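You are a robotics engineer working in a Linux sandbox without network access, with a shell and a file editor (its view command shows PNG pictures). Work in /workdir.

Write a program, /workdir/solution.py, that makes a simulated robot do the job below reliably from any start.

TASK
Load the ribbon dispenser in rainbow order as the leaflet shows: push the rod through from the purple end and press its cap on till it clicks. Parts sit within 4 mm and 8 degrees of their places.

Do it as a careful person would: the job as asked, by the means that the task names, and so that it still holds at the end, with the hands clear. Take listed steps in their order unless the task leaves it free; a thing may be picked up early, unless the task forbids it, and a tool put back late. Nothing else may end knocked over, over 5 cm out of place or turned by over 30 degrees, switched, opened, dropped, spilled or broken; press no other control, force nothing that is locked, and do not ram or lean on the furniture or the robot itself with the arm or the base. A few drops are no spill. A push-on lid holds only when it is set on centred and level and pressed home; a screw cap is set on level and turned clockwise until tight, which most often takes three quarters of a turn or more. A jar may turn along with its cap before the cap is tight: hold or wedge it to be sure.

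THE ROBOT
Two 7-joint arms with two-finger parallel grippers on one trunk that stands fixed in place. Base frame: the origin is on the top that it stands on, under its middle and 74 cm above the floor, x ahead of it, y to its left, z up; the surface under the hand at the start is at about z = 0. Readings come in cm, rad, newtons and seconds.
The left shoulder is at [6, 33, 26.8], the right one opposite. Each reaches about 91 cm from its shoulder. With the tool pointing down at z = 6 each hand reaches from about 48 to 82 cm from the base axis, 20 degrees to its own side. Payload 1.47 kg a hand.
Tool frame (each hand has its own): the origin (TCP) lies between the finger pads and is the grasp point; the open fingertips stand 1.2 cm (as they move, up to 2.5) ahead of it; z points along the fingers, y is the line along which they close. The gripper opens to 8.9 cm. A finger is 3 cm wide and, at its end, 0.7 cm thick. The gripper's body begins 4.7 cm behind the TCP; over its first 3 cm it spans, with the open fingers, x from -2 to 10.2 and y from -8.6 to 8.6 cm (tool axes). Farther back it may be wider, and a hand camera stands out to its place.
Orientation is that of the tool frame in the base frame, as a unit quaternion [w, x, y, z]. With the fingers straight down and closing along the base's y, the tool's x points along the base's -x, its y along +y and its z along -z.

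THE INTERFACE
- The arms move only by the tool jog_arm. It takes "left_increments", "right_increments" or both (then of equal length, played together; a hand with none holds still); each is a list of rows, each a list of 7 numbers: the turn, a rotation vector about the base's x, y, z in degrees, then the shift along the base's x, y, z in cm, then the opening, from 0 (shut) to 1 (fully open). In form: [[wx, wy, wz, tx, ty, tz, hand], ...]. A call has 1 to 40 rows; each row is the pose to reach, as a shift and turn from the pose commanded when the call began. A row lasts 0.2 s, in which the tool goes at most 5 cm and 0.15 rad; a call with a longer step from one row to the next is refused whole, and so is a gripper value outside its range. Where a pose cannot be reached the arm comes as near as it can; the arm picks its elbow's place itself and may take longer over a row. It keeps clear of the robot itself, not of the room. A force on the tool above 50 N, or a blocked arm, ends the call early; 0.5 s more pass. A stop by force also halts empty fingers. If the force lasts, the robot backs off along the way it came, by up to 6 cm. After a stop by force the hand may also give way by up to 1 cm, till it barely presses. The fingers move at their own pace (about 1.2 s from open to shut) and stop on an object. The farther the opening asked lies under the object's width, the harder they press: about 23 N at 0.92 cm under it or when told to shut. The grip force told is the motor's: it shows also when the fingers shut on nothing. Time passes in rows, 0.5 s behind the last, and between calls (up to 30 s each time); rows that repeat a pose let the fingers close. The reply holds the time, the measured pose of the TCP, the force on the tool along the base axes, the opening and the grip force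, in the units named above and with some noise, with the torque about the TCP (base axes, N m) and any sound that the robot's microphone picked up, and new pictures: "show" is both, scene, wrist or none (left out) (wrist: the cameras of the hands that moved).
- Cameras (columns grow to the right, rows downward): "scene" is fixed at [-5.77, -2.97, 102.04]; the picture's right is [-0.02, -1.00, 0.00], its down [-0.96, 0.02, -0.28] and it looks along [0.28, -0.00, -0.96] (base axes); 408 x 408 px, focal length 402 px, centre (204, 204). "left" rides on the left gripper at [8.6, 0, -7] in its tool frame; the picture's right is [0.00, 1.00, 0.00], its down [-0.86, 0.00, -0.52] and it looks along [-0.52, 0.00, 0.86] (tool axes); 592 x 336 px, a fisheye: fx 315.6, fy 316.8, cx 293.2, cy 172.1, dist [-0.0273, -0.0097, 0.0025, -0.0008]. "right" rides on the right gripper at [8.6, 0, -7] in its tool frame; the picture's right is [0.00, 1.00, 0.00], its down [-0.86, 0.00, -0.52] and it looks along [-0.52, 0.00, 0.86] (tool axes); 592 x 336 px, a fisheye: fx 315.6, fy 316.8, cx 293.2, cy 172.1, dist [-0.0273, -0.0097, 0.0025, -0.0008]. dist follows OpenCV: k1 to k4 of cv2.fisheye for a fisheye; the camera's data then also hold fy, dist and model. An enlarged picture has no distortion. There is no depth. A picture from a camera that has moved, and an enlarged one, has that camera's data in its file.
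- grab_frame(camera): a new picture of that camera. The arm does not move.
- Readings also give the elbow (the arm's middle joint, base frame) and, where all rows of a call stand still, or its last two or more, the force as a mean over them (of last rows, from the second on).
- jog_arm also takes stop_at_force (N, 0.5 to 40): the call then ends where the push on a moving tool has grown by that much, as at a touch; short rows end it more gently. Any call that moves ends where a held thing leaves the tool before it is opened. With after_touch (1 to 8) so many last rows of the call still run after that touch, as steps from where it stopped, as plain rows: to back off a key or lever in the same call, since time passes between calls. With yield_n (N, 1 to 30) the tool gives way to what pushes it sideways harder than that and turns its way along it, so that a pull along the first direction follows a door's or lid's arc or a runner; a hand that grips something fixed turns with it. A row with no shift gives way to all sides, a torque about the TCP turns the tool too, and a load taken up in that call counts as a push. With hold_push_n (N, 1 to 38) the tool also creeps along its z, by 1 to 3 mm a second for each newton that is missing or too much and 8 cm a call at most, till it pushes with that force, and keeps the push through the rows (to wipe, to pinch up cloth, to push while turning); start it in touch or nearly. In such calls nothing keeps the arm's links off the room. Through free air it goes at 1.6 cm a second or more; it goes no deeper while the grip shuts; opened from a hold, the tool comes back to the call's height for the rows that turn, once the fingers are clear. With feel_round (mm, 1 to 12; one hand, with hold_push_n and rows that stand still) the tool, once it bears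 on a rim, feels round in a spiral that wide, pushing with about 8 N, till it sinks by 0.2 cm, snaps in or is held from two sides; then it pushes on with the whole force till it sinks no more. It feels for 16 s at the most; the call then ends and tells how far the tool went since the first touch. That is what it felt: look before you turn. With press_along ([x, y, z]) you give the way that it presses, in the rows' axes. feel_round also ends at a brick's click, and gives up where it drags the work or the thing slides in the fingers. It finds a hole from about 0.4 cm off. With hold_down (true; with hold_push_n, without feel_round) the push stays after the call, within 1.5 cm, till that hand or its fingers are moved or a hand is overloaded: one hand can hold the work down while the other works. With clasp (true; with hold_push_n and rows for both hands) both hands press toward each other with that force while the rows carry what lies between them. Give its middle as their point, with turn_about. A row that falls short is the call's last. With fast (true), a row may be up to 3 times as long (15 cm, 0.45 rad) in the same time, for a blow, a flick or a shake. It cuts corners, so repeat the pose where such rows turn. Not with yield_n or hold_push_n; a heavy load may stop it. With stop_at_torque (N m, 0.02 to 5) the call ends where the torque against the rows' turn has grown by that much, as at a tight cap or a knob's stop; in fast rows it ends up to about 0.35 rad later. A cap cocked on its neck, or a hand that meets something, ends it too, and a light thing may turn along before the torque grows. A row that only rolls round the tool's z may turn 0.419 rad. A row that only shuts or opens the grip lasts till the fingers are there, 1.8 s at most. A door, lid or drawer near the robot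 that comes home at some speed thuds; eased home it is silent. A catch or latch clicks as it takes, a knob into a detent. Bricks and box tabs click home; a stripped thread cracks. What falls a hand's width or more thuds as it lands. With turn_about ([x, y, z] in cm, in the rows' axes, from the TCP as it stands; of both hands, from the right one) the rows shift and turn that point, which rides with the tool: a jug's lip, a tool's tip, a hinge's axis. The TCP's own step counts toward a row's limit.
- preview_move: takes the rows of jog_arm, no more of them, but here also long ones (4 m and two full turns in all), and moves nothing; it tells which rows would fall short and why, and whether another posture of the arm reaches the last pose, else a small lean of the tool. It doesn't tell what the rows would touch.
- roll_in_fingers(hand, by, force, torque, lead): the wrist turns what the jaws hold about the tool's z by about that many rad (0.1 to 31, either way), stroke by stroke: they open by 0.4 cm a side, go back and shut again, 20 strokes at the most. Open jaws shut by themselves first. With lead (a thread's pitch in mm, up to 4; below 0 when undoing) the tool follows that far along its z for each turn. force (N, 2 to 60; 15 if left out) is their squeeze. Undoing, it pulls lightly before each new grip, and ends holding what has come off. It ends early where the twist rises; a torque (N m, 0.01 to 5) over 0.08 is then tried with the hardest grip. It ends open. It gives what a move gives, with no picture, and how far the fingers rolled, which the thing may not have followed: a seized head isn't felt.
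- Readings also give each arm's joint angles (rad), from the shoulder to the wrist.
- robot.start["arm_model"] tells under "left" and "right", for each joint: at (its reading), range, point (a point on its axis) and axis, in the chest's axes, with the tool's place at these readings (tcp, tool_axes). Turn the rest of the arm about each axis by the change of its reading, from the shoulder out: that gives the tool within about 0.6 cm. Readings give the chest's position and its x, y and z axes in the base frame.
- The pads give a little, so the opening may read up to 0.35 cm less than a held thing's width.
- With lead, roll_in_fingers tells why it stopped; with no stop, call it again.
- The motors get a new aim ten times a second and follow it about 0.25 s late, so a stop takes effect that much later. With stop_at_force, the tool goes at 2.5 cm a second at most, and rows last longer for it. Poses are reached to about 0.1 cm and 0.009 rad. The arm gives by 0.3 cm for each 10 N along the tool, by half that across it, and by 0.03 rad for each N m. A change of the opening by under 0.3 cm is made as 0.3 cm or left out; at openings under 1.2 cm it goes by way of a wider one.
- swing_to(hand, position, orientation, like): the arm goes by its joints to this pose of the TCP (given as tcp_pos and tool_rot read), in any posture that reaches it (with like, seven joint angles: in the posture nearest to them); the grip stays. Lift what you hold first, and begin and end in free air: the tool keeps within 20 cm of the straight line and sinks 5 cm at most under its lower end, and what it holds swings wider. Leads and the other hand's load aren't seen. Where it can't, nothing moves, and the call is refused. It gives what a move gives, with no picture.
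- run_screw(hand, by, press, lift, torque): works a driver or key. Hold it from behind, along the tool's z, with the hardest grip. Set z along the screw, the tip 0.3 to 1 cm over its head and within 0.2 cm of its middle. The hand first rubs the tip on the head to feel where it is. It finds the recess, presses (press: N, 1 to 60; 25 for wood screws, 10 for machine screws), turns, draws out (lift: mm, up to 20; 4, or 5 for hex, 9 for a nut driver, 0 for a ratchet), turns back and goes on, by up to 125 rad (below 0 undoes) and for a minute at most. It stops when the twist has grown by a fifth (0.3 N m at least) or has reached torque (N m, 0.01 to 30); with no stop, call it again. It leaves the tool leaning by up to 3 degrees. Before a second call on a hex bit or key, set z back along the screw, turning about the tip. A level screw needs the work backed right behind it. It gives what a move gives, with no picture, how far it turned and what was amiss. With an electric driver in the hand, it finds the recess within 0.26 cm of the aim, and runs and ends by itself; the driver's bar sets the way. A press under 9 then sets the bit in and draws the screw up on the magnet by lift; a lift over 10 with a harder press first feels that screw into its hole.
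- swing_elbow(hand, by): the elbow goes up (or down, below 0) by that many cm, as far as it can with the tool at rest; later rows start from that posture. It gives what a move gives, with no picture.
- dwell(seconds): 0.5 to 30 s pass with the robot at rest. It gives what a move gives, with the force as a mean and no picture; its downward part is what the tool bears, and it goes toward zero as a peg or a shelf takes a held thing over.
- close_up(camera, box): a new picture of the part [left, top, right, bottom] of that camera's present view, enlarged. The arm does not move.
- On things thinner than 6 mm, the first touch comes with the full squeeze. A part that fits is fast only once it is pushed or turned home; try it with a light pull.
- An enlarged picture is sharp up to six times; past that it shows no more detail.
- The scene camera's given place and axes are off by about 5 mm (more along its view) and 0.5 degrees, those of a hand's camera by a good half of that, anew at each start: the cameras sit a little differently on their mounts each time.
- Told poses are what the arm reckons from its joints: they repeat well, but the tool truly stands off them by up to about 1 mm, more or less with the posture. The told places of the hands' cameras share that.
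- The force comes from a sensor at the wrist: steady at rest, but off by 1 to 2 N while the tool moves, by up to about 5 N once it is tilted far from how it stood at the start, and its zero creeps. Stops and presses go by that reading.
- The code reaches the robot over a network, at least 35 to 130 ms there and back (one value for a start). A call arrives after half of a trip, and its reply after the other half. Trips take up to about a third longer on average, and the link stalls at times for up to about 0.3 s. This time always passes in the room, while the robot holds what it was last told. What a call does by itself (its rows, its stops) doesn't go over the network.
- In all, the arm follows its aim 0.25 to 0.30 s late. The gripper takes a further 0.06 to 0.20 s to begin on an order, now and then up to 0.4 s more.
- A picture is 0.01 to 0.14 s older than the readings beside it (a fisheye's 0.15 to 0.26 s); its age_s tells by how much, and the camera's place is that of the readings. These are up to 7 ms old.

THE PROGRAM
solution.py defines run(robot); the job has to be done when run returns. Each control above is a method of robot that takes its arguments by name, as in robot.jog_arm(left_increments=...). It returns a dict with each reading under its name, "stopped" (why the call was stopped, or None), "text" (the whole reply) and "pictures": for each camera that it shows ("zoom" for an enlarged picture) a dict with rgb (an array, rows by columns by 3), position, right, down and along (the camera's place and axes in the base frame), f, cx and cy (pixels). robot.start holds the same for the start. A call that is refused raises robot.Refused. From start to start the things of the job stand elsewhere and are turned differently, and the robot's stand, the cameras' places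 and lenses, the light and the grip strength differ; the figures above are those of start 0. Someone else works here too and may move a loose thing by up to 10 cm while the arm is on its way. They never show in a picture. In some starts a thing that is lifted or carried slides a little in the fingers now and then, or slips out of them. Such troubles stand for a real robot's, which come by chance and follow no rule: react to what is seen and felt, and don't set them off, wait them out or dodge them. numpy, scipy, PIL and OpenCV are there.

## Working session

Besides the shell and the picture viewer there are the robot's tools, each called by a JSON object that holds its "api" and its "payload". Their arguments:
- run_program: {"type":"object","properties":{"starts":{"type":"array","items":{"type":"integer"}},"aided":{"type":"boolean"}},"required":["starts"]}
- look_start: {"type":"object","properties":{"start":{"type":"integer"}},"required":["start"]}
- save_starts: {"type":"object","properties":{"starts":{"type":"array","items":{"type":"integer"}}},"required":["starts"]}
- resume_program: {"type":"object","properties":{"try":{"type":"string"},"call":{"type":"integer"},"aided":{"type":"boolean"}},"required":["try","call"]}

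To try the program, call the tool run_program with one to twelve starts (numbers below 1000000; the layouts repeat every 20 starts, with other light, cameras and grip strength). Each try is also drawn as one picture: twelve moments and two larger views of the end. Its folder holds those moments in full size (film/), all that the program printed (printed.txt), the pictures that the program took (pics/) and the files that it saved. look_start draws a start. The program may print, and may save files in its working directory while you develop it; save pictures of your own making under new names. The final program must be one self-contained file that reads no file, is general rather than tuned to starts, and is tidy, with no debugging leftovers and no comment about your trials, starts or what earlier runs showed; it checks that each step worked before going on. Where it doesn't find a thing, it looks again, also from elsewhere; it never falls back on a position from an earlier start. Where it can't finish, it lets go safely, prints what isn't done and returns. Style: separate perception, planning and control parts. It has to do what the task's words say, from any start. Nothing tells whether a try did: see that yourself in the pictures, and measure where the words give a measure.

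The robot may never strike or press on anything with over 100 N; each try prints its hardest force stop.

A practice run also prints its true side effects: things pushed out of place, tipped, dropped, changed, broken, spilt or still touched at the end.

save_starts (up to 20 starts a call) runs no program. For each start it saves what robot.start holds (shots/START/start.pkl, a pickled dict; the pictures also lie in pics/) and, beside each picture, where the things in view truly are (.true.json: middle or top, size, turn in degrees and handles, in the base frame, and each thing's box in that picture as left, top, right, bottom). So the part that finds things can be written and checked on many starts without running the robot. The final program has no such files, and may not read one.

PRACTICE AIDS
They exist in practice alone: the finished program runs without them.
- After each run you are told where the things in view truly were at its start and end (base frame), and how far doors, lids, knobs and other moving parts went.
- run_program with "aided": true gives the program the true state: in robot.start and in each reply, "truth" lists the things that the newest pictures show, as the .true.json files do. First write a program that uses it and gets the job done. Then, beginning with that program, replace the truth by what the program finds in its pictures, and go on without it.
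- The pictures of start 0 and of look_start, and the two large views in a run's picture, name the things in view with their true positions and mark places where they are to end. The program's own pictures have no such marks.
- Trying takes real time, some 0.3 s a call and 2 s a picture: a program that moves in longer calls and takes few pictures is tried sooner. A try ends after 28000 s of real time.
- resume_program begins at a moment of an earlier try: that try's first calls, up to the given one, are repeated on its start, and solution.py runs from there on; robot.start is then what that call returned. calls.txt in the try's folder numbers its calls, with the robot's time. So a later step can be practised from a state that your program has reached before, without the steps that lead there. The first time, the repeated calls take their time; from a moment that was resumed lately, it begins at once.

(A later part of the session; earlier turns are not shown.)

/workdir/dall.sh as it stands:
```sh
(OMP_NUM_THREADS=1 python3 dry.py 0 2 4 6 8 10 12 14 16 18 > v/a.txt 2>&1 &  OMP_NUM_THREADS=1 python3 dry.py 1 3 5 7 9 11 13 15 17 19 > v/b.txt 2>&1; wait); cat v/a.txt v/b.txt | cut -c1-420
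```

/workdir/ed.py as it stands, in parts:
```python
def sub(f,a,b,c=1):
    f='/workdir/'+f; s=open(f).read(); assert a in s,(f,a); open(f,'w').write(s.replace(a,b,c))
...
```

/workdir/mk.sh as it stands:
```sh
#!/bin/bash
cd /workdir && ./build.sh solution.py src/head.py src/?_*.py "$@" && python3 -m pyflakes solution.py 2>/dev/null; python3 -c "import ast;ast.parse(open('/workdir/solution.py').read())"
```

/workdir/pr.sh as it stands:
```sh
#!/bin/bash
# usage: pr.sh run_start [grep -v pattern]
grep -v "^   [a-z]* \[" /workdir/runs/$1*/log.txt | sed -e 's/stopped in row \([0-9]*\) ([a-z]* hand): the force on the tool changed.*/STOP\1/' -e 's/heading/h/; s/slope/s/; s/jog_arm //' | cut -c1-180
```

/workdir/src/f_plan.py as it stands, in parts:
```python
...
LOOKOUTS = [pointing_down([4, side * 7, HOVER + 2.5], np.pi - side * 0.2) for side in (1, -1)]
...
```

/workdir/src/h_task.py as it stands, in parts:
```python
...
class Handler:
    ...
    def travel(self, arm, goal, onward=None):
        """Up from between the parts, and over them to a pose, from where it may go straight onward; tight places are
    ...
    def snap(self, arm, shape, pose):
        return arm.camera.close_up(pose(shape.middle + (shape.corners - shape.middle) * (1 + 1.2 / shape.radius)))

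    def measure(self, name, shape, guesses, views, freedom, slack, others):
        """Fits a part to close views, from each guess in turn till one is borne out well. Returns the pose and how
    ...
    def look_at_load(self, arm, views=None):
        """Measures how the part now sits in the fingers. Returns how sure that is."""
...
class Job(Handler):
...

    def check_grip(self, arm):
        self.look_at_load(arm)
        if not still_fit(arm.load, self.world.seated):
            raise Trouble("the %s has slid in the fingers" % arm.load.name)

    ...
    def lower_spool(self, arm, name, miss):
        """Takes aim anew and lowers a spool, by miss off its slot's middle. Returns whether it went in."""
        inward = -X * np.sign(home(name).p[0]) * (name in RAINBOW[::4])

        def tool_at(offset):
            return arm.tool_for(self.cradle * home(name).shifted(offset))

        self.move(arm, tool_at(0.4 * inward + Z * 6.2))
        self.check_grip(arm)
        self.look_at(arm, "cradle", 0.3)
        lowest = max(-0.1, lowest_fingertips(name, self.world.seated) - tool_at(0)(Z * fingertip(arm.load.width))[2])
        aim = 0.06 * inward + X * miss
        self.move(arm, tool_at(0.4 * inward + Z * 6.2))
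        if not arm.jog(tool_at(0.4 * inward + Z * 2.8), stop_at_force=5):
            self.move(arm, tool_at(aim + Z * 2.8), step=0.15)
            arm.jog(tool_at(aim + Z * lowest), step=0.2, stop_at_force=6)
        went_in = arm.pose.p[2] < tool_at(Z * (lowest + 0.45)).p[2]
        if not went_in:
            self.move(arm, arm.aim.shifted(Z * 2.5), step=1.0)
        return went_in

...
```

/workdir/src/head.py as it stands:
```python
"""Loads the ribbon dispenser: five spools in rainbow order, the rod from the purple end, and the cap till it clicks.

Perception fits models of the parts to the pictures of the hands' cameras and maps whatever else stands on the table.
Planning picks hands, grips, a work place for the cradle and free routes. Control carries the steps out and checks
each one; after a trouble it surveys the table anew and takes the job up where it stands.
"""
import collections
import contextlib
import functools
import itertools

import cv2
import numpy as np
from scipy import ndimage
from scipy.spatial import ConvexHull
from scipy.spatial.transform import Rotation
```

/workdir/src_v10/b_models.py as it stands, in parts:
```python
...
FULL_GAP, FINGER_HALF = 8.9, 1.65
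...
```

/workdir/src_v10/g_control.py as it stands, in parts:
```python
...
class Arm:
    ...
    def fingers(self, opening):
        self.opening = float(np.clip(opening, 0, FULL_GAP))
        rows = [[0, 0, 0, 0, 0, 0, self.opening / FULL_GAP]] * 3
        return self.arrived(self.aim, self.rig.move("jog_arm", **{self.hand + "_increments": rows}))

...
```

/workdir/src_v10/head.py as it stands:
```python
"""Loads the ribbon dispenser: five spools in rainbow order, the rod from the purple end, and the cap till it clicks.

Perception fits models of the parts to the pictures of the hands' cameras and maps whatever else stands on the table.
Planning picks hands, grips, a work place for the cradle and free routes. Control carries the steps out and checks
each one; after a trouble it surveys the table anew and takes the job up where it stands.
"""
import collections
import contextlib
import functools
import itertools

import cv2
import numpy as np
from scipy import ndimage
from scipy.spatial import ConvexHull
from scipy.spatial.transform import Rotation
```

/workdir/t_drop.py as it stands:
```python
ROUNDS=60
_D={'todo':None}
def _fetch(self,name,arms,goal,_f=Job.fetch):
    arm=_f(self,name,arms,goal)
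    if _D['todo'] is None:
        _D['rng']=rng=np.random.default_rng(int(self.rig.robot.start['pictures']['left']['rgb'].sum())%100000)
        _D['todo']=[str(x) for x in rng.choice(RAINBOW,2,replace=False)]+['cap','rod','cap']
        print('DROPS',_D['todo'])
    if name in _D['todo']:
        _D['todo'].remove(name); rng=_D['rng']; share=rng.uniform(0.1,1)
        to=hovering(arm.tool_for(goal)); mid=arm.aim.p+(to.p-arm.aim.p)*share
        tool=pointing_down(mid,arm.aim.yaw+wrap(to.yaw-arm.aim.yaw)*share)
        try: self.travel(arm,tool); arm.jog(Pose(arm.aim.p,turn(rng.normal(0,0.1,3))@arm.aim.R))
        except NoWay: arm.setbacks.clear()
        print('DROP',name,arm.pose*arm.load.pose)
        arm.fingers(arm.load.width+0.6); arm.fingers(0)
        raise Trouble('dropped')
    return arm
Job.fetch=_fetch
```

View /workdir/v/m.png

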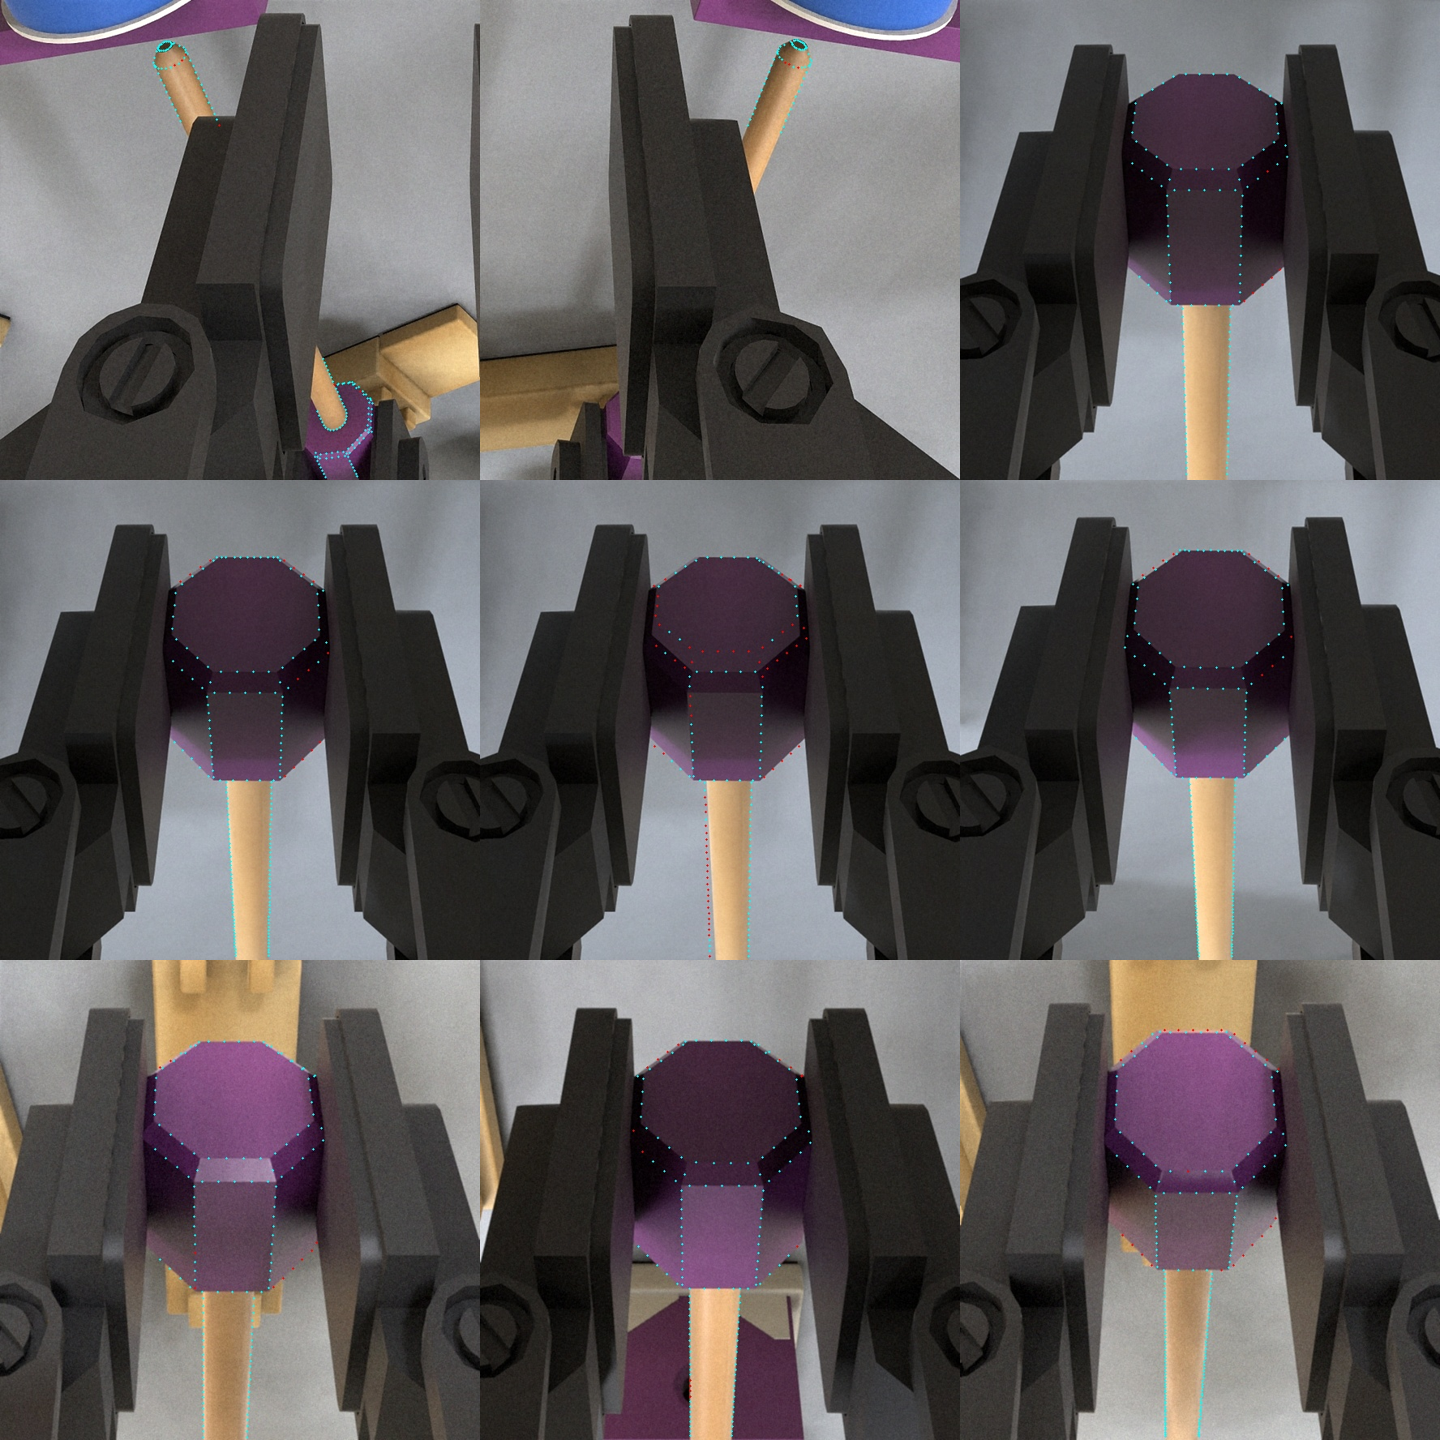

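```bash
cd /workdir && python3 - <<'EOF'
from ed import *
sub('src/h_task.py', """        self.check_grip(arm)
        self.travel(helper, self.cradle * LOOKOUTS[0])
""", """        self.check_grip(arm)
        helper.fingers(FULL_GAP)
        self.travel(helper, self.cradle * LOOKOUTS[0])
""")
sub('src/h_task.py', """            if arm:
                return arm
""", """            if arm:
                self.check_grip(arm, look=False)
                return arm
""")
sub('src/h_task.py', """    def check_grip(self, arm):
        self.look_at_load(arm)
""", """    def check_grip(self, arm, look=True):
        if look:
            self.look_at_load(arm)
""")
EOF
./mk.sh; time bash dall.sh | cut -c1-260
```

```text
Still running in the background as job /tmp/bash_jobs.1000/2b4b16fe847f (pid 11468).
```

```bash
cat /tmp/bash_jobs.1000/2b4b16fe847f/stdout /tmp/bash_jobs.1000/2b4b16fe847f/stderr
```

```text
0 ok 48s calls 217 craR redR bluR oraR greR yelR rodL capR | cradle [42.00 6.00 0.00] heading 105.0 slope 0.0 | leaflet 5.0 yellow right [43.78 -25.67 5.50] heading 119.9 slope -0.4
2 ok 53s calls 216 [NOROUTE left [37.75 46.15 33.69] heading 180.0 slope 0.0 -> [44.00 34.00 32.00] heading 90.0 slope 0.0] redL bluL oraL greL yelL rodR rodR capL | cradle [34.20 16.50 0.05] heading -93.7 slope -0.0 | leaflet 4.3 orange left [45.95 26.70 5.50
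4 ok 58s calls 219 craL redL bluR oraL greR yelR rodR capL | cradle [42.00 22.00 0.00] heading -75.0 slope 0.0 | leaflet 2.3 rod right [48.87 -3.65 5.98] heading -75.0 slope 0.0
6 ok 85s calls 249 craL redL bluL oraL greL yelR rodR rodL capL/10 capR | cradle [30.00 -22.00 0.00] heading 90.0 slope 0.0 | leaflet 3.7 green right [46.61 -16.09 20.90] heading 12.0 slope 0.1
8 ok 50s calls 202 redR bluR oraL greL yelR rodR capL | cradle [33.27 7.14 -0.11] heading -89.5 slope -0.1 | leaflet 3.5 yellow right [45.26 -11.07 5.48] heading -88.0 slope 0.9
10 ok 70s calls 236 craL redR bluR oraL greR yelR rodR capR capL | cradle [34.00 20.00 0.00] heading -135.0 slope 0.0 | leaflet 5.5 cap left [42.63 28.63 5.98] heading 45.0 slope 0.0
12 ok 71s calls 236 craL redL bluR oraL greR yelR rodR capR/15 capL | cradle [42.00 22.00 0.00] heading -90.0 slope 0.0 | leaflet 2.4 blue right [49.55 5.76 18.44] heading -90.0 slope -0.0
14 ok 68s calls 220 craR redR bluR oraL greL yelR rodL + capR | cradle [30.00 -24.00 0.00] heading 90.0 slope 0.0 | leaflet 4.6 green left [40.36 4.50 5.27] heading 90.4 slope -0.9
16 ok 73s calls 229 craR redR bluL [NOROUTE left [41.38 5.97 12.50] heading 107.3 slope -0.8 -> [42.00 -28.00 13.00] heading 105.0 slope 0.0] + + oraR greL [NOROUTE left [39.73 11.22 12.50] heading 108.1 slope -0.2 -> [42.00 -28.00 13.00] heading 105.0 slope 0
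18 ok 87s calls 245 craL redR bluR oraR greR yelR rodR/10 rodR capL capL | cradle [30.00 22.00 0.00] heading -90.0 slope 0.0 | leaflet 5.0 cradle left [41.43 15.17 4.28] heading -172.1 slope -0.1
1 ok 89s calls 254 craR redL bluL oraL greL yelL + rodR/12 + rodL + + capR capR + | cradle [32.00 -20.00 0.00] heading 135.0 slope 0.0 | leaflet 1.4 rod right [30.90 -2.59 12.45] heading -2.3 slope -11.9
3 ok 62s calls 219 craR redL bluL oraL greL yelR rodL capR | cradle [38.00 -20.00 0.00] heading 75.0 slope 0.0 | leaflet 4.7 rod left [44.87 5.65 5.98] heading 75.0 slope 0.0
5 ok 72s calls 232 craL redL bluL oraL greL yelR rodR rodL capR | cradle [34.00 -8.00 0.00] heading 90.0 slope 0.0 | leaflet 3.4 yellow right [47.10 -3.71 5.55] heading 92.4 slope -1.0
7 ok 72s calls 216 craR redL bluL oraL greL yelL rodL + capR | cradle [30.00 -22.00 0.00] heading 90.0 slope 0.0 | leaflet 5.1 orange left [44.15 23.51 5.35] heading 76.2 slope -0.4
9 ok 62s calls 232 craR redL bluL oraL greL yelL rodL capL/25 capR | cradle [30.00 -12.00 0.00] heading 75.0 slope 0.0 | leaflet 3.3 rod left [36.87 13.65 5.98] heading 75.0 slope 0.0
11 ok 72s calls 220 craR redR bluL oraL greL yelR rodL + capR | cradle [32.00 -18.00 0.00] heading 90.0 slope 0.0 | leaflet 4.4 orange left [45.84 13.67 5.54] heading 88.6 slope -0.3
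13 ok 101s calls 220 craR redL bluL oraL greL yelR rodL + capR | cradle [32.00 -21.00 0.00] heading 135.0 slope 0.0 | leaflet 2.8 rod right [40.99 -20.83 13.22] heading -24.3 slope 0.0
15 ok 109s calls 221 craR redL bluL oraL greL yelR rodL + capR + | cradle [32.00 -21.00 0.00] heading 135.0 slope 0.0 | leaflet 3.1 cap right [40.63 -29.63 5.98] heading -45.0 slope 0.0
17 ok 65s calls 217 craL redL bluL oraL greL yelR rodL capR | cradle [32.00 -6.00 0.00] heading 90.0 slope 0.0 | leaflet 4.6 yellow right [44.81 -3.22 5.43] heading 97.0 slope 0.0
19 ok 52s calls 226 craL/15 + redR bluR oraL greR yelR rodL capR | cradle [28.00 -26.00 0.00] heading 90.0 slope 0.0 | leaflet 5.1 yellow right [44.44 -17.05 5.38] heading 104.9 slope -0.8

real	12m37.012s
user	20m50.189s
sys	1m15.401s
```

```bash
cd /workdir && rm -rf src_v11 && cp -r src src_v11 && ./mk.sh t_debug.py t_drop.py && (while true; do free -m | awk 'NR==2{print strftime("%T"), $3, $7}'; sleep 10; done > v/mem.txt 2>&1 &) ; echo ok
```

```text
ok
```

{"api": "run_program", "payload": {"starts": [243,248,250,257,244,259], "aided": true}}

```text
start 243: the program ran to its end; ended at 1152 s after 629 calls; force stops 0; side effects: none; picture: runs/044_start243/film.png
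truly, at the start (base frame, cm): dispenser cradle middle [36.7, -25.4, 2.9], turned -141.0 degrees; red ribbon spool middle [33.6, 1.8, 4.2], turned -17.0 degrees; orange ribbon spool middle [38.1, 16.7, 4.2], turned -17.0 degrees; yellow ribbon spool middle [32.1, -3.2, 4.2], turned -17.0 degrees; green ribbon spool middle [36.6, 11.7, 4.2], turned -17.0 degrees; blue ribbon spool middle [35.1, 6.8, 4.2], turned -17.0 degrees; wooden rod middle [14.6, -0.6, 2.0], turned 93.0 degrees; purple end cap middle [24.4, 13.3, 1.2], turned 102.0 degrees; leaflet middle [60.4, 2.1, 13.3], turned -95.0 degrees; letter a block middle [43.5, -43.8, 1.4], turned -87.0 degrees; spool rest middle [35.1, 6.8, 1.8], turned -107.0 degrees; letter o block middle [43.9, -49.0, 1.4], turned -94.0 degrees; thumb nut middle [29.0, -43.5, 0.6], turned 0.0 degrees; letter k block middle [43.5, -54.2, 1.4], turned -90.0 degrees; leaflet middle [60.9, -62.0, 13.3], turned -90.0 degrees; stamp mount middle [33.5, -62.0, 2.0], turned -90.0 degrees
truly, at the end (base frame, cm): dispenser cradle middle [38.0, -22.2, 2.9], turned 75.0 degrees; red ribbon spool middle [36.6, -27.2, 4.2], turned -15.0 degrees; orange ribbon spool middle [37.3, -24.8, 4.2], turned -15.0 degrees; yellow ribbon spool middle [38.0, -22.2, 4.2], turned -14.0 degrees; green ribbon spool middle [38.6, -19.7, 4.2], turned -15.0 degrees; blue ribbon spool middle [39.3, -17.3, 4.2], turned -16.0 degrees; wooden rod middle [38.1, -21.5, 4.1], turned 165.0 degrees; purple end cap middle [35.8, -30.5, 4.1], turned 165.0 degrees; letter a block middle [43.5, -43.8, 1.4], turned -87.0 degrees; letter o block middle [43.9, -49.0, 1.4], turned -94.0 degrees; letter k block middle [43.5, -54.2, 1.4], turned -90.0 degrees; thumb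 nut middle [29.0, -43.5, 0.6], turned 0.0 degrees; leaflet middle [60.9, -62.0, 13.3], turned -90.0 degrees; stamp mount middle [33.5, -62.0, 2.0], turned -90.0 degrees; spool rest middle [35.0, 6.7, 1.8], turned -107.0 degrees; leaflet middle [60.4, 2.1, 13.3], turned -95.0 degrees
#66 DROPS ['orange', 'green', 'cap', 'rod', 'cap']
#121 DROP orange [37.60 -6.82 11.39] heading 74.4 slope -9.6
#123 Trouble: dropped.
#236 DROP green [38.54 -14.96 11.41] heading 79.6 slope 2.3
#238 Trouble: dropped.
#377 DROP rod [25.17 -3.99 10.87] heading 162.0 slope 9.0
#379 Trouble: dropped.
#467 DROP cap [26.00 6.05 10.74] heading -56.4 slope -1.1
#469 Trouble: dropped.
#532 DROP cap [34.08 -30.88 10.72] heading 83.6 slope 4.2
#534 Trouble: dropped.
#601 Trouble: the cap is not in its place.
#629 The dispenser is loaded.

start 248: the program ran to its end; ended at 936 s after 473 calls; force stops 0; side effects: none; picture: runs/044_start248/film.png
truly, at the start (base frame, cm): dispenser cradle middle [33.3, 7.2, 2.9], turned -90.0 degrees; red ribbon spool middle [45.0, -5.9, 4.2], turned 2.0 degrees; orange ribbon spool middle [44.4, 9.7, 4.2], turned 2.0 degrees; yellow ribbon spool middle [45.2, -11.1, 4.2], turned 2.0 degrees; green ribbon spool middle [44.6, 4.5, 4.2], turned 2.0 degrees; blue ribbon spool middle [44.8, -0.7, 4.2], turned 2.0 degrees; wooden rod middle [32.6, -13.2, 2.0], turned 86.0 degrees; purple end cap middle [30.2, 24.2, 1.2], turned 101.0 degrees; leaflet middle [60.8, 3.4, 13.3], turned -89.0 degrees; spool rest middle [44.8, -0.7, 1.8], turned -88.0 degrees; rod rest middle [32.5, -13.6, 1.1], turned -94.0 degrees; letter a block middle [43.5, -38.8, 1.4], turned -87.0 degrees; thumb nut middle [29.0, -38.5, 0.6], turned 0.0 degrees
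truly, at the end (base frame, cm): dispenser cradle middle [21.0, -2.0, 2.9], turned 67.0 degrees; red ribbon spool middle [18.9, -6.8, 4.2], turned -23.0 degrees; orange ribbon spool middle [19.9, -4.5, 4.2], turned -23.0 degrees; yellow ribbon spool middle [20.9, -2.1, 4.2], turned 157.0 degrees; green ribbon spool middle [21.9, 0.3, 4.2], turned -23.0 degrees; blue ribbon spool middle [22.9, 2.7, 4.2], turned 157.0 degrees; wooden rod middle [32.1, -9.7, 2.3], turned 76.0 degrees; purple end cap middle [30.2, 24.2, 1.2], turned 101.0 degrees; spool rest middle [44.6, -0.7, 1.8], turned -88.0 degrees; rod rest middle [32.5, -13.6, 1.1], turned -94.0 degrees; leaflet middle [60.8, 3.4, 13.3], turned -89.0 degrees; letter a block middle [43.5, -38.8, 1.4], turned -87.0 degrees; thumb nut middle [29.0, -38.5, 0.6], turned 0.0 degrees; letter o block middle [43.9, -44.0, 1.4], turned -94.0 degrees; letter k block middle [43.5, -49.2, 1.4], turned -90.0 degrees
#66 DROPS ['red', 'green', 'cap', 'rod', 'cap']
#69 DROP red [42.70 -4.31 11.15] heading -88.0 slope 12.7
#71 Trouble: dropped.
#97 Trouble: no hand can take the red.
#262 DROP green [25.08 0.82 11.22] heading 63.3 slope -5.0
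#264 Trouble: dropped.
#381 DROP rod [31.82 -16.36 10.76] heading 102.9 slope -4.1
#383 Trouble: dropped.
#413 Trouble: the rod is not as expected.
#443 Trouble: the rod is not as expected.
#473 Trouble the rod is not as expected
STOP same trouble

start 250: the program ran to its end; ended at 1175 s after 606 calls; force stops 0; side effects: none; picture: runs/044_start250/film.png
truly, at the start (base frame, cm): dispenser cradle middle [21.7, 10.2, 2.9], turned 178.0 degrees; red ribbon spool middle [34.2, -14.7, 4.2], turned -12.0 degrees; orange ribbon spool middle [37.4, 0.6, 4.2], turned -12.0 degrees; yellow ribbon spool middle [33.1, -19.8, 4.2], turned -12.0 degrees; green ribbon spool middle [36.3, -4.5, 4.2], turned -12.0 degrees; blue ribbon spool middle [35.3, -9.6, 4.2], turned -12.0 degrees; wooden rod middle [22.0, -7.7, 2.0], turned 106.0 degrees; purple end cap middle [20.3, 20.4, 1.2], turned 96.0 degrees; spool rest middle [35.2, -9.6, 1.8], turned -102.0 degrees; leaflet middle [59.1, 12.0, 13.3], turned -94.0 degrees; letter a block middle [43.5, -38.8, 1.4], turned -87.0 degrees; rod rest middle [22.1, -8.0, 1.1], turned -74.0 degrees; thumb nut middle [29.0, -38.5, 0.6], turned 0.0 degrees; letter o block middle [43.9, -44.0, 1.4], turned -94.0 degrees; letter k block middle [43.5, -49.2, 1.4], turned -90.0 degrees
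truly, at the end (base frame, cm): dispenser cradle middle [34.3, 20.3, 2.9], turned -135.0 degrees; red ribbon spool middle [38.0, 23.9, 4.2], turned -43.0 degrees; orange ribbon spool middle [36.2, 22.2, 4.2], turned 136.0 degrees; yellow ribbon spool middle [34.3, 20.2, 4.2], turned -45.0 degrees; green ribbon spool middle [32.5, 18.5, 4.2], turned -45.0 degrees; blue ribbon spool middle [30.7, 16.7, 4.2], turned 135.0 degrees; wooden rod middle [33.8, 19.8, 4.1], turned 135.0 degrees; purple end cap middle [40.4, 26.3, 4.1], turned -45.0 degrees; letter a block middle [43.5, -38.8, 1.4], turned -87.0 degrees; letter o block middle [43.9, -44.0, 1.4], turned -94.0 degrees; letter k block middle [43.5, -49.2, 1.4], turned -90.0 degrees; leaflet middle [60.9, -57.0, 13.3], turned -90.0 degrees; thumb nut middle [29.0, -38.5, 0.6], turned 0.0 degrees; leaflet middle [59.1, 12.0, 13.3], turned -94.0 degrees; stamp mount middle [33.5, -57.0, 2.0], turned -90.0 degrees; metal frame middle [23.7, -57.0, 1.4], turned -90.0 degrees
#66 DROPS ['green', 'blue', 'cap', 'rod', 'cap']
#95 DROP blue [34.19 -4.79 11.11] heading 95.8 slope -4.3
#97 Trouble: dropped.
#98 Trouble: the right hand was stopped (right hand): the held thing left the tool; the commanded pose is now the measured one.
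#214 DROP green [32.65 15.75 11.21] heading -134.0 slope 1.4
#216 Trouble: dropped.
#330 DROP rod [26.46 -10.65 12.68] heading 106.6 slope -0.0
#332 Trouble: dropped.
#443 DROP cap [35.09 18.36 10.83] heading -129.5 slope 3.1
#445 Trouble: dropped.
#509 DROP cap [40.80 25.18 10.71] heading -119.7 slope -6.5
#511 Trouble: dropped.
#604 The dispenser is loaded.

start 257: the program ran to its end; ended at 1217 s after 659 calls; force stops 0; side effects: none; picture: runs/044_start257/film.png
truly, at the start (base frame, cm): dispenser cradle middle [27.6, 11.2, 2.9], turned -175.0 degrees; red ribbon spool middle [44.0, 2.0, 4.2], turned 8.0 degrees; orange ribbon spool middle [41.8, 17.4, 4.2], turned 8.0 degrees; yellow ribbon spool middle [44.8, -3.2, 4.2], turned 8.0 degrees; green ribbon spool middle [42.5, 12.3, 4.2], turned 8.0 degrees; blue ribbon spool middle [43.3, 7.1, 4.2], turned 8.0 degrees; wooden rod middle [19.2, -6.4, 2.0], turned 70.0 degrees; purple end cap middle [15.0, 14.0, 1.2], turned 127.0 degrees; leaflet middle [61.6, 2.7, 13.3], turned -86.0 degrees; spool rest middle [43.3, 7.1, 1.8], turned -82.0 degrees; rod rest middle [19.1, -6.8, 1.1], turned -110.0 degrees
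truly, at the end (base frame, cm): dispenser cradle middle [32.0, -6.0, 2.9], turned 90.0 degrees; red ribbon spool middle [32.0, -11.1, 4.2], turned 180.0 degrees; orange ribbon spool middle [32.0, -8.6, 4.2], turned -1.0 degrees; yellow ribbon spool middle [32.0, -6.1, 4.2], turned 0.0 degrees; green ribbon spool middle [32.0, -3.4, 4.2], turned 0.0 degrees; blue ribbon spool middle [32.0, -0.9, 4.2], turned 0.0 degrees; wooden rod middle [32.0, -5.3, 4.1], turned 0.0 degrees; purple end cap middle [31.9, -14.6, 4.1], turned 180.0 degrees; letter a block middle [43.5, -38.8, 1.4], turned -87.0 degrees; letter o block middle [43.9, -44.0, 1.4], turned -94.0 degrees; letter k block middle [43.5, -49.2, 1.4], turned -90.0 degrees; leaflet middle [60.9, -57.0, 13.3], turned -90.0 degrees; thumb nut middle [29.0, -38.5, 0.6], turned 0.0 degrees; stamp mount middle [33.5, -57.0, 2.0], turned -90.0 degrees; spool rest middle [43.1, 7.1, 1.8], turned -82.0 degrees; metal frame middle [23.7, -57.0, 1.4], turned -90.0 degrees
#65 DROPS ['yellow', 'red', 'cap', 'rod', 'cap']
#68 DROP red [35.47 -7.11 11.28] heading 78.6 slope 0.4
#70 Trouble: dropped.
#259 DROP yellow [34.58 -5.61 11.14] heading 85.1 slope -11.8
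#261 Trouble: dropped.
#345 Trouble: the left hand was stopped in row 5 (left hand): the held thing left the tool; the commanded pose is now the measured one.
#386 DROP rod [18.14 -10.18 10.78] heading 60.2 slope 8.7
#388 Trouble: dropped.
#499 DROP cap [26.00 -6.02 10.59] heading 33.4 slope -6.0
#501 Trouble: dropped.
#563 DROP cap [32.28 -19.27 10.87] heading 87.7 slope 10.9
#565 Trouble: dropped.
#658 The dispenser is loaded.

start 244: the program ran to its end; ended at 742 s after 391 calls; force stops 0; side effects: spool yellow is still touched; picture: runs/044_start244/film.png
truly, at the start (base frame, cm): dispenser cradle middle [34.3, 17.6, 2.9], turned -98.0 degrees; red ribbon spool middle [36.7, -10.7, 4.2], turned -3.0 degrees; orange ribbon spool middle [37.5, 4.9, 4.2], turned -3.0 degrees; yellow ribbon spool middle [36.5, -15.9, 4.2], turned -3.0 degrees; green ribbon spool middle [37.2, -0.3, 4.2], turned -3.0 degrees; blue ribbon spool middle [37.0, -5.5, 4.2], turned -3.0 degrees; wooden rod middle [23.8, -0.3, 2.0], turned 90.0 degrees; purple end cap middle [24.6, 21.3, 1.2], turned 91.0 degrees; spool rest middle [37.0, -5.5, 1.8], turned -93.0 degrees; rod rest middle [23.8, -0.6, 1.1], turned -90.0 degrees; leaflet middle [61.9, 8.1, 13.3], turned -90.0 degrees; letter a block middle [43.5, -38.8, 1.4], turned -87.0 degrees; thumb nut middle [29.0, -38.5, 0.6], turned 0.0 degrees
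truly, at the end (base frame, cm): dispenser cradle middle [42.1, 21.9, 2.9], turned -75.0 degrees; red ribbon spool middle [40.8, 26.8, 4.2], turned 15.0 degrees; orange ribbon spool middle [41.4, 24.4, 4.2], turned 7.0 degrees; yellow ribbon spool middle [26.5, 10.7, 10.7], turned -160.0 degrees; green ribbon spool middle [42.8, 19.4, 4.2], turned -121.0 degrees; blue ribbon spool middle [43.5, 16.9, 4.2], turned 15.0 degrees; wooden rod middle [24.0, -0.2, 2.0], turned 0.0 degrees; purple end cap middle [24.6, 21.3, 1.2], turned 91.0 degrees; rod rest middle [24.0, -0.6, 1.1], turned -91.0 degrees; spool rest middle [37.0, -5.5, 1.8], turned -92.0 degrees; letter a block middle [43.5, -38.8, 1.4], turned -87.0 degrees; letter o block middle [43.9, -44.0, 1.4], turned -94.0 degrees; letter k block middle [43.5, -49.2, 1.4], turned -90.0 degrees; leaflet middle [60.9, -57.0, 13.3], turned -90.0 degrees; leaflet middle [61.9, 8.1, 13.3], turned -90.0 degrees; thumb nut middle [29.0, -38.5, 0.6], turned 0.0 degrees
#64 DROPS ['yellow', 'blue', 'cap', 'rod', 'cap']
#95 DROP blue [42.92 14.58 11.21] heading -59.7 slope -6.0
#97 Trouble: dropped.
#98 Trouble: the right hand was stopped (right hand): the held thing left the tool; the commanded pose is now the measured one.
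#259 DROP yellow [41.17 16.67 11.09] heading -71.7 slope 4.8
#261 Trouble: dropped.
#299 Trouble: the yellow has slid in the fingers.
#345 Trouble: the yellow has slid in the fingers.
#391 Trouble the yellow has slid in the fingers
STOP same trouble

start 259: the program ran to its end; ended at 1439 s after 751 calls; force stops 0; side effects: none; picture: runs/044_start259/film.png
truly, at the start (base frame, cm): dispenser cradle middle [13.0, 8.7, 2.9], turned 3.0 degrees; red ribbon spool middle [43.1, -11.9, 4.2], turned 15.0 degrees; orange ribbon spool middle [39.2, 3.2, 4.2], turned 15.0 degrees; yellow ribbon spool middle [44.4, -16.9, 4.2], turned 15.0 degrees; green ribbon spool middle [40.5, -1.8, 4.2], turned 15.0 degrees; blue ribbon spool middle [41.8, -6.9, 4.2], turned 15.0 degrees; wooden rod middle [27.5, -3.0, 2.0], turned 83.0 degrees; purple end cap middle [22.8, 20.0, 1.2], turned 113.0 degrees; spool rest middle [41.8, -6.9, 1.8], turned -75.0 degrees; leaflet middle [61.3, 10.3, 13.3], turned -89.0 degrees; rod rest middle [27.5, -3.4, 1.1], turned -97.0 degrees; letter a block middle [43.5, -38.8, 1.4], turned -87.0 degrees; thumb nut middle [29.0, -38.5, 0.6], turned 0.0 degrees
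truly, at the end (base frame, cm): dispenser cradle middle [38.0, 23.9, 2.9], turned 120.0 degrees; red ribbon spool middle [40.6, 19.5, 4.2], turned 22.0 degrees; orange ribbon spool middle [39.4, 21.6, 4.2], turned 30.0 degrees; yellow ribbon spool middle [38.0, 23.9, 4.2], turned -150.0 degrees; green ribbon spool middle [36.7, 26.1, 4.2], turned 30.0 degrees; blue ribbon spool middle [35.4, 28.3, 4.2], turned 30.0 degrees; wooden rod middle [37.7, 24.5, 4.1], turned 30.0 degrees; purple end cap middle [42.4, 16.5, 4.1], turned 30.0 degrees; letter a block middle [43.5, -38.8, 1.4], turned -87.0 degrees; letter o block middle [43.9, -44.0, 1.4], turned -94.0 degrees; letter k block middle [43.5, -49.2, 1.4], turned -90.0 degrees; leaflet middle [60.9, -57.0, 13.3], turned -90.0 degrees; thumb nut middle [29.0, -38.5, 0.6], turned 0.0 degrees; leaflet middle [61.3, 10.3, 13.3], turned -89.0 degrees; stamp mount middle [33.5, -57.0, 2.0], turned -90.0 degrees; metal frame middle [23.7, -57.0, 1.4], turned -90.0 degrees
#68 DROPS ['green', 'blue', 'cap', 'rod', 'cap']
#97 DROP blue [39.46 -8.91 11.52] heading 96.9 slope 9.3
#99 Trouble: dropped.
#237 DROP green [38.83 -4.45 11.20] heading 93.5 slope -0.4
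#239 Trouble: dropped.
#389 DROP rod [27.30 -6.79 10.80] heading 16.9 slope -2.9
#391 Trouble: dropped.
#425 Trouble: the left hand was stopped in row 3 (left hand): the force on the tool changed by as much as was asked; the commanded pose now lies on the row's line, as far along as the tool got.
#500 Trouble: no hand can bring the cap to its place.
#562 DROP cap [24.92 15.62 12.68] heading -67.5 slope 0.2
#564 Trouble: dropped.
#590 Trouble: no hand can take the cap.
#655 DROP cap [34.20 13.19 10.67] heading 157.3 slope -2.1
#657 Trouble: dropped.
#751 The dispenser is loaded.
```

```bash
cd /workdir; sort -k2 -n v/mem.txt | tail -2; ./pr.sh 044_start244 | awk '/DROP yellow/{f=1} f' | cut -c1-170 | head -70; grep -A10 "survey 6" runs/044_start244/log.txt | tail -12
```

```text
02:02:09 1413 2571
02:00:39 1418 2566
DROP yellow [41.17 16.67 11.09] h -71.7 s 4.8
Trouble: dropped.
#261 cpu140 put_back right
#287 cpu146 survey 6
  seated ('red', 'orange', 'green', 'blue') missing []
#287 cpu179 place_cradle 
#287 cpu179 load_spool yellow
#287 cpu180 approach yellow left c0.0 -> [42.01 21.99 3.90] h -74.6 s 0.1
  fit058 #291 yellow [26.55 10.44 2.65] h -70.4 s 0.3 moved [ 0.18  0.19 -0.04] sup [0.93] err [ 0.07  0.03 -0.05] -0.4
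  fit059 #293 yellow [26.55 10.44 2.69] h -70.4 s 0.4 moved [ 0.   -0.    0.03] sup [0.9] err [ 0.07  0.03 -0.01] -0.4
   #295 t553 left p[26.53 10.41  4.15] f[ 0.7 -0.8  1.2] gap 7.09  
  fit060 #299 yellow [26.51 10.67 10.56] h -70.4 s 0.2 moved [-0.    0.06 -0.05] sup [0.9] err [ 0.07  0.09 -0.04] -0.4
Trouble: the yellow has slid in the fingers.
#299 cpu181 put_back left
#299 cpu181 lay_down left 
  fit061 #302 yellow [26.58 10.46 10.54] h -70.4 s 0.2 moved [-0.01  0.   -0.01] sup [0.89] err [ 0.07  0.06 -0.06] -0.4
   #303 t565 left p[26.52 10.2   5.4 ] f[ 0.5 -0.8  0.4] gap 5.32  
   #304 t567 left p[26.52 10.16  4.59] f[ 0.4 -0.1  1.2] gap 5.32 STOP10
#304 cpu182 let_go left
  fit062 #307 yellow [26.59 10.40 2.63] h -70.6 s 0.3 moved [ 0.05  0.03 -0.06] sup [0.92] err [ 0.03  0.09 -0.07] 0.4
#333 cpu187 survey 6
  seated ('red', 'orange', 'green', 'blue') missing []
#333 cpu210 place_cradle 
#333 cpu210 load_spool yellow
#333 cpu211 approach yellow left c0.0 -> [42.01 22.01 3.89] h -74.6 s 0.0
  fit063 #337 yellow [26.58 10.37 2.62] h -70.6 s 0.3 moved [ 0.21  0.21 -0.07] sup [0.92] err [ 0.05  0.06 -0.08] 0.4
  fit064 #339 yellow [26.55 10.40 2.65] h -70.6 s 0.3 moved [-0.03 -0.02  0.03] sup [0.89] err [ 0.02  0.04 -0.05] 0.4
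   #341 t645 left p[26.52 10.37  4.11] f[ 0.4 -0.7  0.6] gap 6.95  
  fit065 #345 yellow [26.53 10.61 10.66] h -70.8 s 0.3 moved [0.03 0.05 0.01] sup [0.89] err [ 0.    0.03 -0.04] 0.2
Trouble: the yellow has slid in the fingers.
#345 cpu212 put_back left
#345 cpu212 lay_down left 
  fit066 #348 yellow [26.54 10.46 10.62] h -70.8 s 0.3 moved [-0.   -0.01 -0.02] sup [0.89] err [ 0.05  0.03 -0.08] 0.2
   #349 t656 left p[26.56 10.19  5.32] f[ 0.8 -0.5  0.2] gap 5.36  
   #350 t659 left p[26.59 10.2   4.6 ] f[ 0.7 -0.3  1.1] gap 5.36 STOP10
#350 cpu213 let_go left
  fit067 #353 yellow [26.61 10.40 2.65] h -70.3 s 0.3 moved [ 0.01  0.06 -0.  ] sup [0.92] err [ 0.03  0.1  -0.05] -0.3
#379 cpu220 survey 6
  seated ('red', 'orange', 'green', 'blue') missing []
#379 cpu243 place_cradle 
#379 cpu243 load_spool yellow
#379 cpu244 approach yellow left c0.0 -> [42.03 22.00 3.86] h -74.6 s -0.1
  fit068 #383 yellow [26.65 10.37 2.66] h -70.3 s 0.3 moved [ 0.21  0.23 -0.03] sup [0.92] err [ 0.08  0.14 -0.04] -0.3
  fit069 #385 yellow [26.62 10.40 2.66] h -70.3 s 0.4 moved [-0.04 -0.02 -0.01] sup [0.89] err [ 0.04  0.12 -0.04] -0.3
   #387 t737 left p[26.62 10.36  4.09] f[ 0.6 -0.6  1.4] gap 6.99  
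  fit070 #391 yellow [26.58 10.67 10.61] h -70.0 s 0.5 moved [-0.02  0.06  0.01] sup [0.89] err [ 0.05  0.06 -0.09] 0.0
Trouble the yellow has slid in the fingers
--
#379 cpu220 survey 6
  seated ('red', 'orange', 'green', 'blue') missing []
   cradle [42.02 22.01 -0.34] heading -74.6 slope -0.1
   yellow [26.37 10.49 2.32] heading -69.4 slope 0.4
   rod [23.65 -8.10 1.61] heading 90.4 slope -0.9
   cap [24.43 21.39 0.83] heading -88.1 slope 1.1
#379 cpu243 place_cradle 
#379 cpu243 load_spool yellow
#379 cpu244 approach yellow left c0.0 -> [42.03 22.00 3.86] heading -74.6 slope -0.1
  fit068 #383 yellow [26.65 10.37 2.66] heading -70.3 slope 0.3 moved [ 0.21  0.23 -0.03] sup [0.92] err [ 0.08  0.14 -0.04] -0.3
  fit069 #385 yellow [26.62 10.40 2.66] heading -70.3 slope 0.4 moved [-0.04 -0.02 -0.01] sup [0.89] err [ 0.04  0.12 -0.04] -0.3
```

```bash
cd /workdir && ./pr.sh 044_start248 | awk '/DROP rod/{f=1} f' | cut -c1-170 | head -40; grep -A6 "survey 6" runs/044_start248/log.txt | tail -22; grep -n "rod not\|Trouble" runs/044_start243/log.txt; ./pr.sh 044_start243 | grep -B32 -A6 "cap is not in its place" | cut -c1-170
```

```text
DROP rod [31.82 -16.36 10.76] h 102.9 s -4.1
Trouble: dropped.
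#383 cpu353 put_back left
#409 cpu357 survey 6
  seated ('red', 'orange', 'yellow', 'green', 'blue') missing []
#409 cpu417 place_cradle 
#409 cpu417 insert_rod 
#409 cpu418 approach rod left c0.0 -> [30.94 21.74 4.16] h -112.8 s 0.0
  fit159 #413 rod [39.92 -11.20 2.03] h 78.2 s -1.3 moved [-0.05  0.01  0.18] sup [0.17] err [ 8.1  -7.96 -0.27] 2.2
  fit160 #413 rod [39.82 -11.77 1.65] h 71.6 s -0.9 moved [-0.04  0.02  0.06] sup [0.22] err [ 8.44 -7.97 -0.64] -4.4
  fit161 #413 rod [39.92 -11.07 1.81] h 78.3 s -0.9 moved [-0.43  0.06 -0.04] sup [0.19] err [ 8.19 -7.93 -0.49] 2.3
  fit162 #413 rod [39.76 -11.80 1.75] h 76.0 s -0.2 moved [-0.17 -0.02 -0.1 ] sup [0.27] err [ 7.78 -7.94 -0.55] -0.0
  fit163 #413 rod [39.62 -10.94 1.87] h 72.2 s -0.2 moved [ 0.1  -0.22  0.03] sup [0.08] err [ 9.08 -7.54 -0.42] -3.8
  fit164 #413 rod [40.07 -11.08 1.94] h 69.8 s -1.1 moved [0.11 0.51 0.1 ] sup [0.13] err [ 9.42 -7.96 -0.33] -6.2
Trouble: the rod is not as expected.
#439 cpu424 survey 6
  seated ('red', 'orange', 'yellow', 'green', 'blue') missing []
#439 cpu458 place_cradle 
#439 cpu458 insert_rod 
#439 cpu459 approach rod left c0.0 -> [30.89 21.73 4.10] h -112.6 s 0.1
  fit165 #443 rod [39.80 -11.55 1.59] h 76.6 s -0.3 moved [-0.22  0.04 -0.12] sup [0.2] err [ 7.94 -7.92 -0.71] 0.6
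  fit166 #443 rod [39.75 -11.81 1.72] h 73.8 s 0.4 moved [ 0.02 -0.07  0.02] sup [0.22] err [ 8.06 -7.93 -0.58] -2.2
  fit167 #443 rod [39.93 -11.02 1.69] h 78.3 s -0.6 moved [-0.17  0.07 -0.01] sup [0.19] err [ 8.25 -7.93 -0.61] 2.3
  fit168 #443 rod [39.75 -11.81 1.72] h 74.2 s 0.3 moved [0.02 0.01 0.02] sup [0.23] err [ 8.   -7.94 -0.58] -1.8
  fit169 #443 rod [39.42 -11.61 1.66] h 72.2 s 0.4 moved [-0.39 -0.21 -0.04] sup [0.11] err [ 8.36 -7.56 -0.64] -3.8
  fit170 #443 rod [40.53 -11.72 1.54] h 63.3 s -0.5 moved [-0.17 -0.11 -0.17] sup [0.06] err [ 9.93 -8.44 -0.75] -12.7
Trouble: the rod is not as expected.
#469 cpu465 survey 6
  seated ('red', 'orange', 'yellow', 'green', 'blue') missing []
#469 cpu497 place_cradle 
#469 cpu497 insert_rod 
#469 cpu502 approach rod right c0.1 -> [32.00 16.00 1.25] h -90.0 s -2.9
  fit171 #473 rod [39.68 -11.28 1.79] h 81.6 s -0.3 moved [-0.07  0.23  0.11] sup [0.22] err [ 7.5  -7.73 -0.51] 5.6
  fit172 #473 rod [39.76 -10.57 1.52] h 75.0 s -0.5 moved [-0.03 -0.07  0.03] sup [0.22] err [ 9.1  -7.62 -0.77] -1.0
  fit173 #473 rod [39.89 -10.54 1.64] h 80.4 s -0.5 moved [ 0.21  0.23 -0.03] sup [0.17] err [ 8.44 -7.82 -0.65] 4.4
  fit174 #473 rod [39.64 -11.42 1.72] h 77.4 s -0.1 moved [0.28 0.24 0.04] sup [0.16] err [ 7.91 -7.73 -0.58] 1.4
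  fit175 #473 rod [39.72 -10.95 1.71] h 80.6 s -0.3 moved [ 0.26 -0.32  0.03] sup [0.22] err [ 7.96 -7.72 -0.59] 4.6
  fit176 #473 rod [40.60 -11.23 1.61] h 63.0 s -0.3 moved [ 0.22 -0.04 -0.06] sup [0.03] err [10.45 -8.27 -0.68] -13.0
Trouble the rod is not as expected
  seated ('red', 'orange', 'yellow', 'green', 'blue') missing []
   cradle [20.92 -2.14 -0.02] heading 67.2 slope -0.0
   rod [39.95 -11.16 1.85] heading 71.6 slope -0.5
   cap [30.22 24.17 1.16] heading -77.2 slope 0.2
#409 cpu417 place_cradle 
#409 cpu417 insert_rod 
--
#439 cpu424 survey 6
  seated ('red', 'orange', 'yellow', 'green', 'blue') missing []
   cradle [20.91 -2.18 -0.05] heading 67.4 slope -0.1
   rod [39.90 -11.36 1.70] heading 73.2 slope 0.0
   cap [30.21 24.18 1.13] heading -77.4 slope 0.4
#439 cpu458 place_cradle 
#439 cpu458 insert_rod 
--
#469 cpu465 survey 6
  seated ('red', 'orange', 'yellow', 'green', 'blue') missing []
   cradle [20.93 -2.17 -0.04] heading 67.4 slope -0.1
   rod [39.92 -11.28 1.68] heading 74.7 slope -0.3
   cap [30.23 24.14 1.14] heading -77.3 slope 0.4
#469 cpu497 place_cradle 
#469 cpu497 insert_rod 
90:Trouble: dropped.
154:Trouble: dropped.
246:Trouble: dropped.
287:Trouble: dropped.
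312:Trouble: dropped.
341:Trouble: the cap is not in its place.
  fit162 #521 cap [26.27 -13.91 1.12] h 89.7 s 0.1 moved [ 0.04 -0.28 -0.09] sup [0.9] err [-0.01 -0.07 -0.08] 89.7 end -1 0.90
  fit163 #523 cap [26.31 -13.91 1.18] h 89.7 s 0.1 moved [ 0.   -0.04  0.06] sup [0.95] err [-0.01 -0.11 -0.02] 89.7 end -1 0.89
   #525 t980 right p[ 26.27 -14.55   2.99] f[ 0.1 -0.7 -0.1] gap 4.03  
  fit164 #529 cap [26.31 -14.01 10.66] h 89.7 s 0.2 moved [-0.04 -0.02 -0.02] sup [0.85] err [-0.01 -0.11 -0.04] 89.7 end -1 0.88
DROP cap [34.08 -30.88 10.72] h 83.6 s 4.2
Trouble: dropped.
#534 cpu348 put_back right
#560 cpu352 survey 6
  seated ('red', 'orange', 'yellow', 'green', 'blue', 'rod') missing []
#560 cpu375 place_cradle 
#560 cpu375 press_cap 
#560 cpu376 approach cap right c0.0 -> [35.22 -33.62 4.07] h 75.6 s -0.0
  fit165 #564 cap [28.93 -34.31 1.12] h -85.8 s -0.1 moved [ 0.05 -0.22 -0.09] sup [0.87] err [ 0.01 -0.07 -0.08] 89.2 end -1 0.82
  fit166 #566 cap [28.95 -34.34 1.12] h -85.8 s -0.1 moved [ 0.03  0.02 -0.  ] sup [0.96] err [ 0.04 -0.05 -0.08] 89.2 end -1 0.83
   #568 t1063 right p[ 28.87 -33.67   2.93] f[-0.3 -0.4  0. ] gap 4.03  
  fit167 #572 cap [28.85 -34.45 10.71] h -85.8 s -0.1 moved [ 0.05 -0.13  0.02] sup [0.79] err [ 0.05 -0.06 -0.09] 90.2 end -1 0.86
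  fit168 #578 cradle [37.97 -22.28 0.03] h 75.6 s 0.3 moved [0.12 0.15 0.03] sup [0.85] err [ 0.11 -0.03  0.03] -0.4
   #581 t1085 left p[ 41.02 -10.21   5.83] f[-0.4 -0.1 -0.4] gap 0.00  
   #582 t1087 left p[ 40.82 -11.18   5.85] f[-0.2 -0.4 -0.5] gap 0.00  
  fit169 #583 cradle [38.07 -22.64 0.06] h 75.3 s -0.1 moved [-0.32 -0.19  0.06] sup [0.85] err [-0.18 -0.22  0.06] -0.7
   #585 t1092 right p[ 34.8  -34.48   6.12] f[-0.1 -0.6 -0.1] gap 2.41  
  fit170 #586 cap [34.98 -33.88 4.39] h 75.2 s -0.1 moved [-0.1   0.11  0.06] sup [0.89] err [-0.06 -0.1  -0.01] 89.2 end -1 0.86
   #588 t1098 right p[ 35.74 -31.53   5.98] f[-0.2 -1.  -0.1] gap 2.41  
   #589 both [ 40.77 -11.22   5.85] f[0.1 0.6 0. ] [ 35.74 -31.43   5.98] f[-0.2 -3.7 -0.4]  
   #590 both [ 40.82 -11.26   5.82] f[0.9 3.1 0.7] [ 35.71 -31.42   5.97] f[-1.4 -6.4 -1. ]  
   #591 both [ 40.88 -11.28   5.79] f[0.6 5.4 1.3] [ 35.65 -31.37   5.97] f[-2.5 -9.8 -0.4]  
   #592 both [ 40.96 -11.25   5.75] f[1.2 8.4 2.2] [ 35.64 -31.29   5.9 ] f[ -3.8 -14.2   0.4]  
   #593 both [ 40.96 -11.24   5.74] f[ 1.8 11.   2.1] [ 35.67 -31.16   5.9 ] f[ -3.6 -14.9   0.6] {'heard': 'snap'} 
   #594 both [ 40.94 -11.21   5.71] f[-0.1  2.6  0.4] [ 35.66 -31.17   5.87] f[-0.5 -4.  -0.9]  
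#595 cpu379 let_go right
  fit171 #600 cradle [38.09 -22.61 0.14] h 75.1 s 0.0 moved [ 0.04 -0.01  0.14] sup [0.7] err [-0.37 -0.19  0.14] 0.1
  fit172 #601 cap [35.90 -30.58 4.08] h 74.8 s 0.1 moved [ 0.28  0.06 -0.26] sup [0.96] err [-0.05 -0.12 -0.02] 89.8 end -1 0.96
Trouble: the cap is not in its place.
#629 cpu385 survey 6
  seated ('red', 'orange', 'yellow', 'green', 'blue', 'rod', 'cap') missing []
The dispenser is loaded.
```

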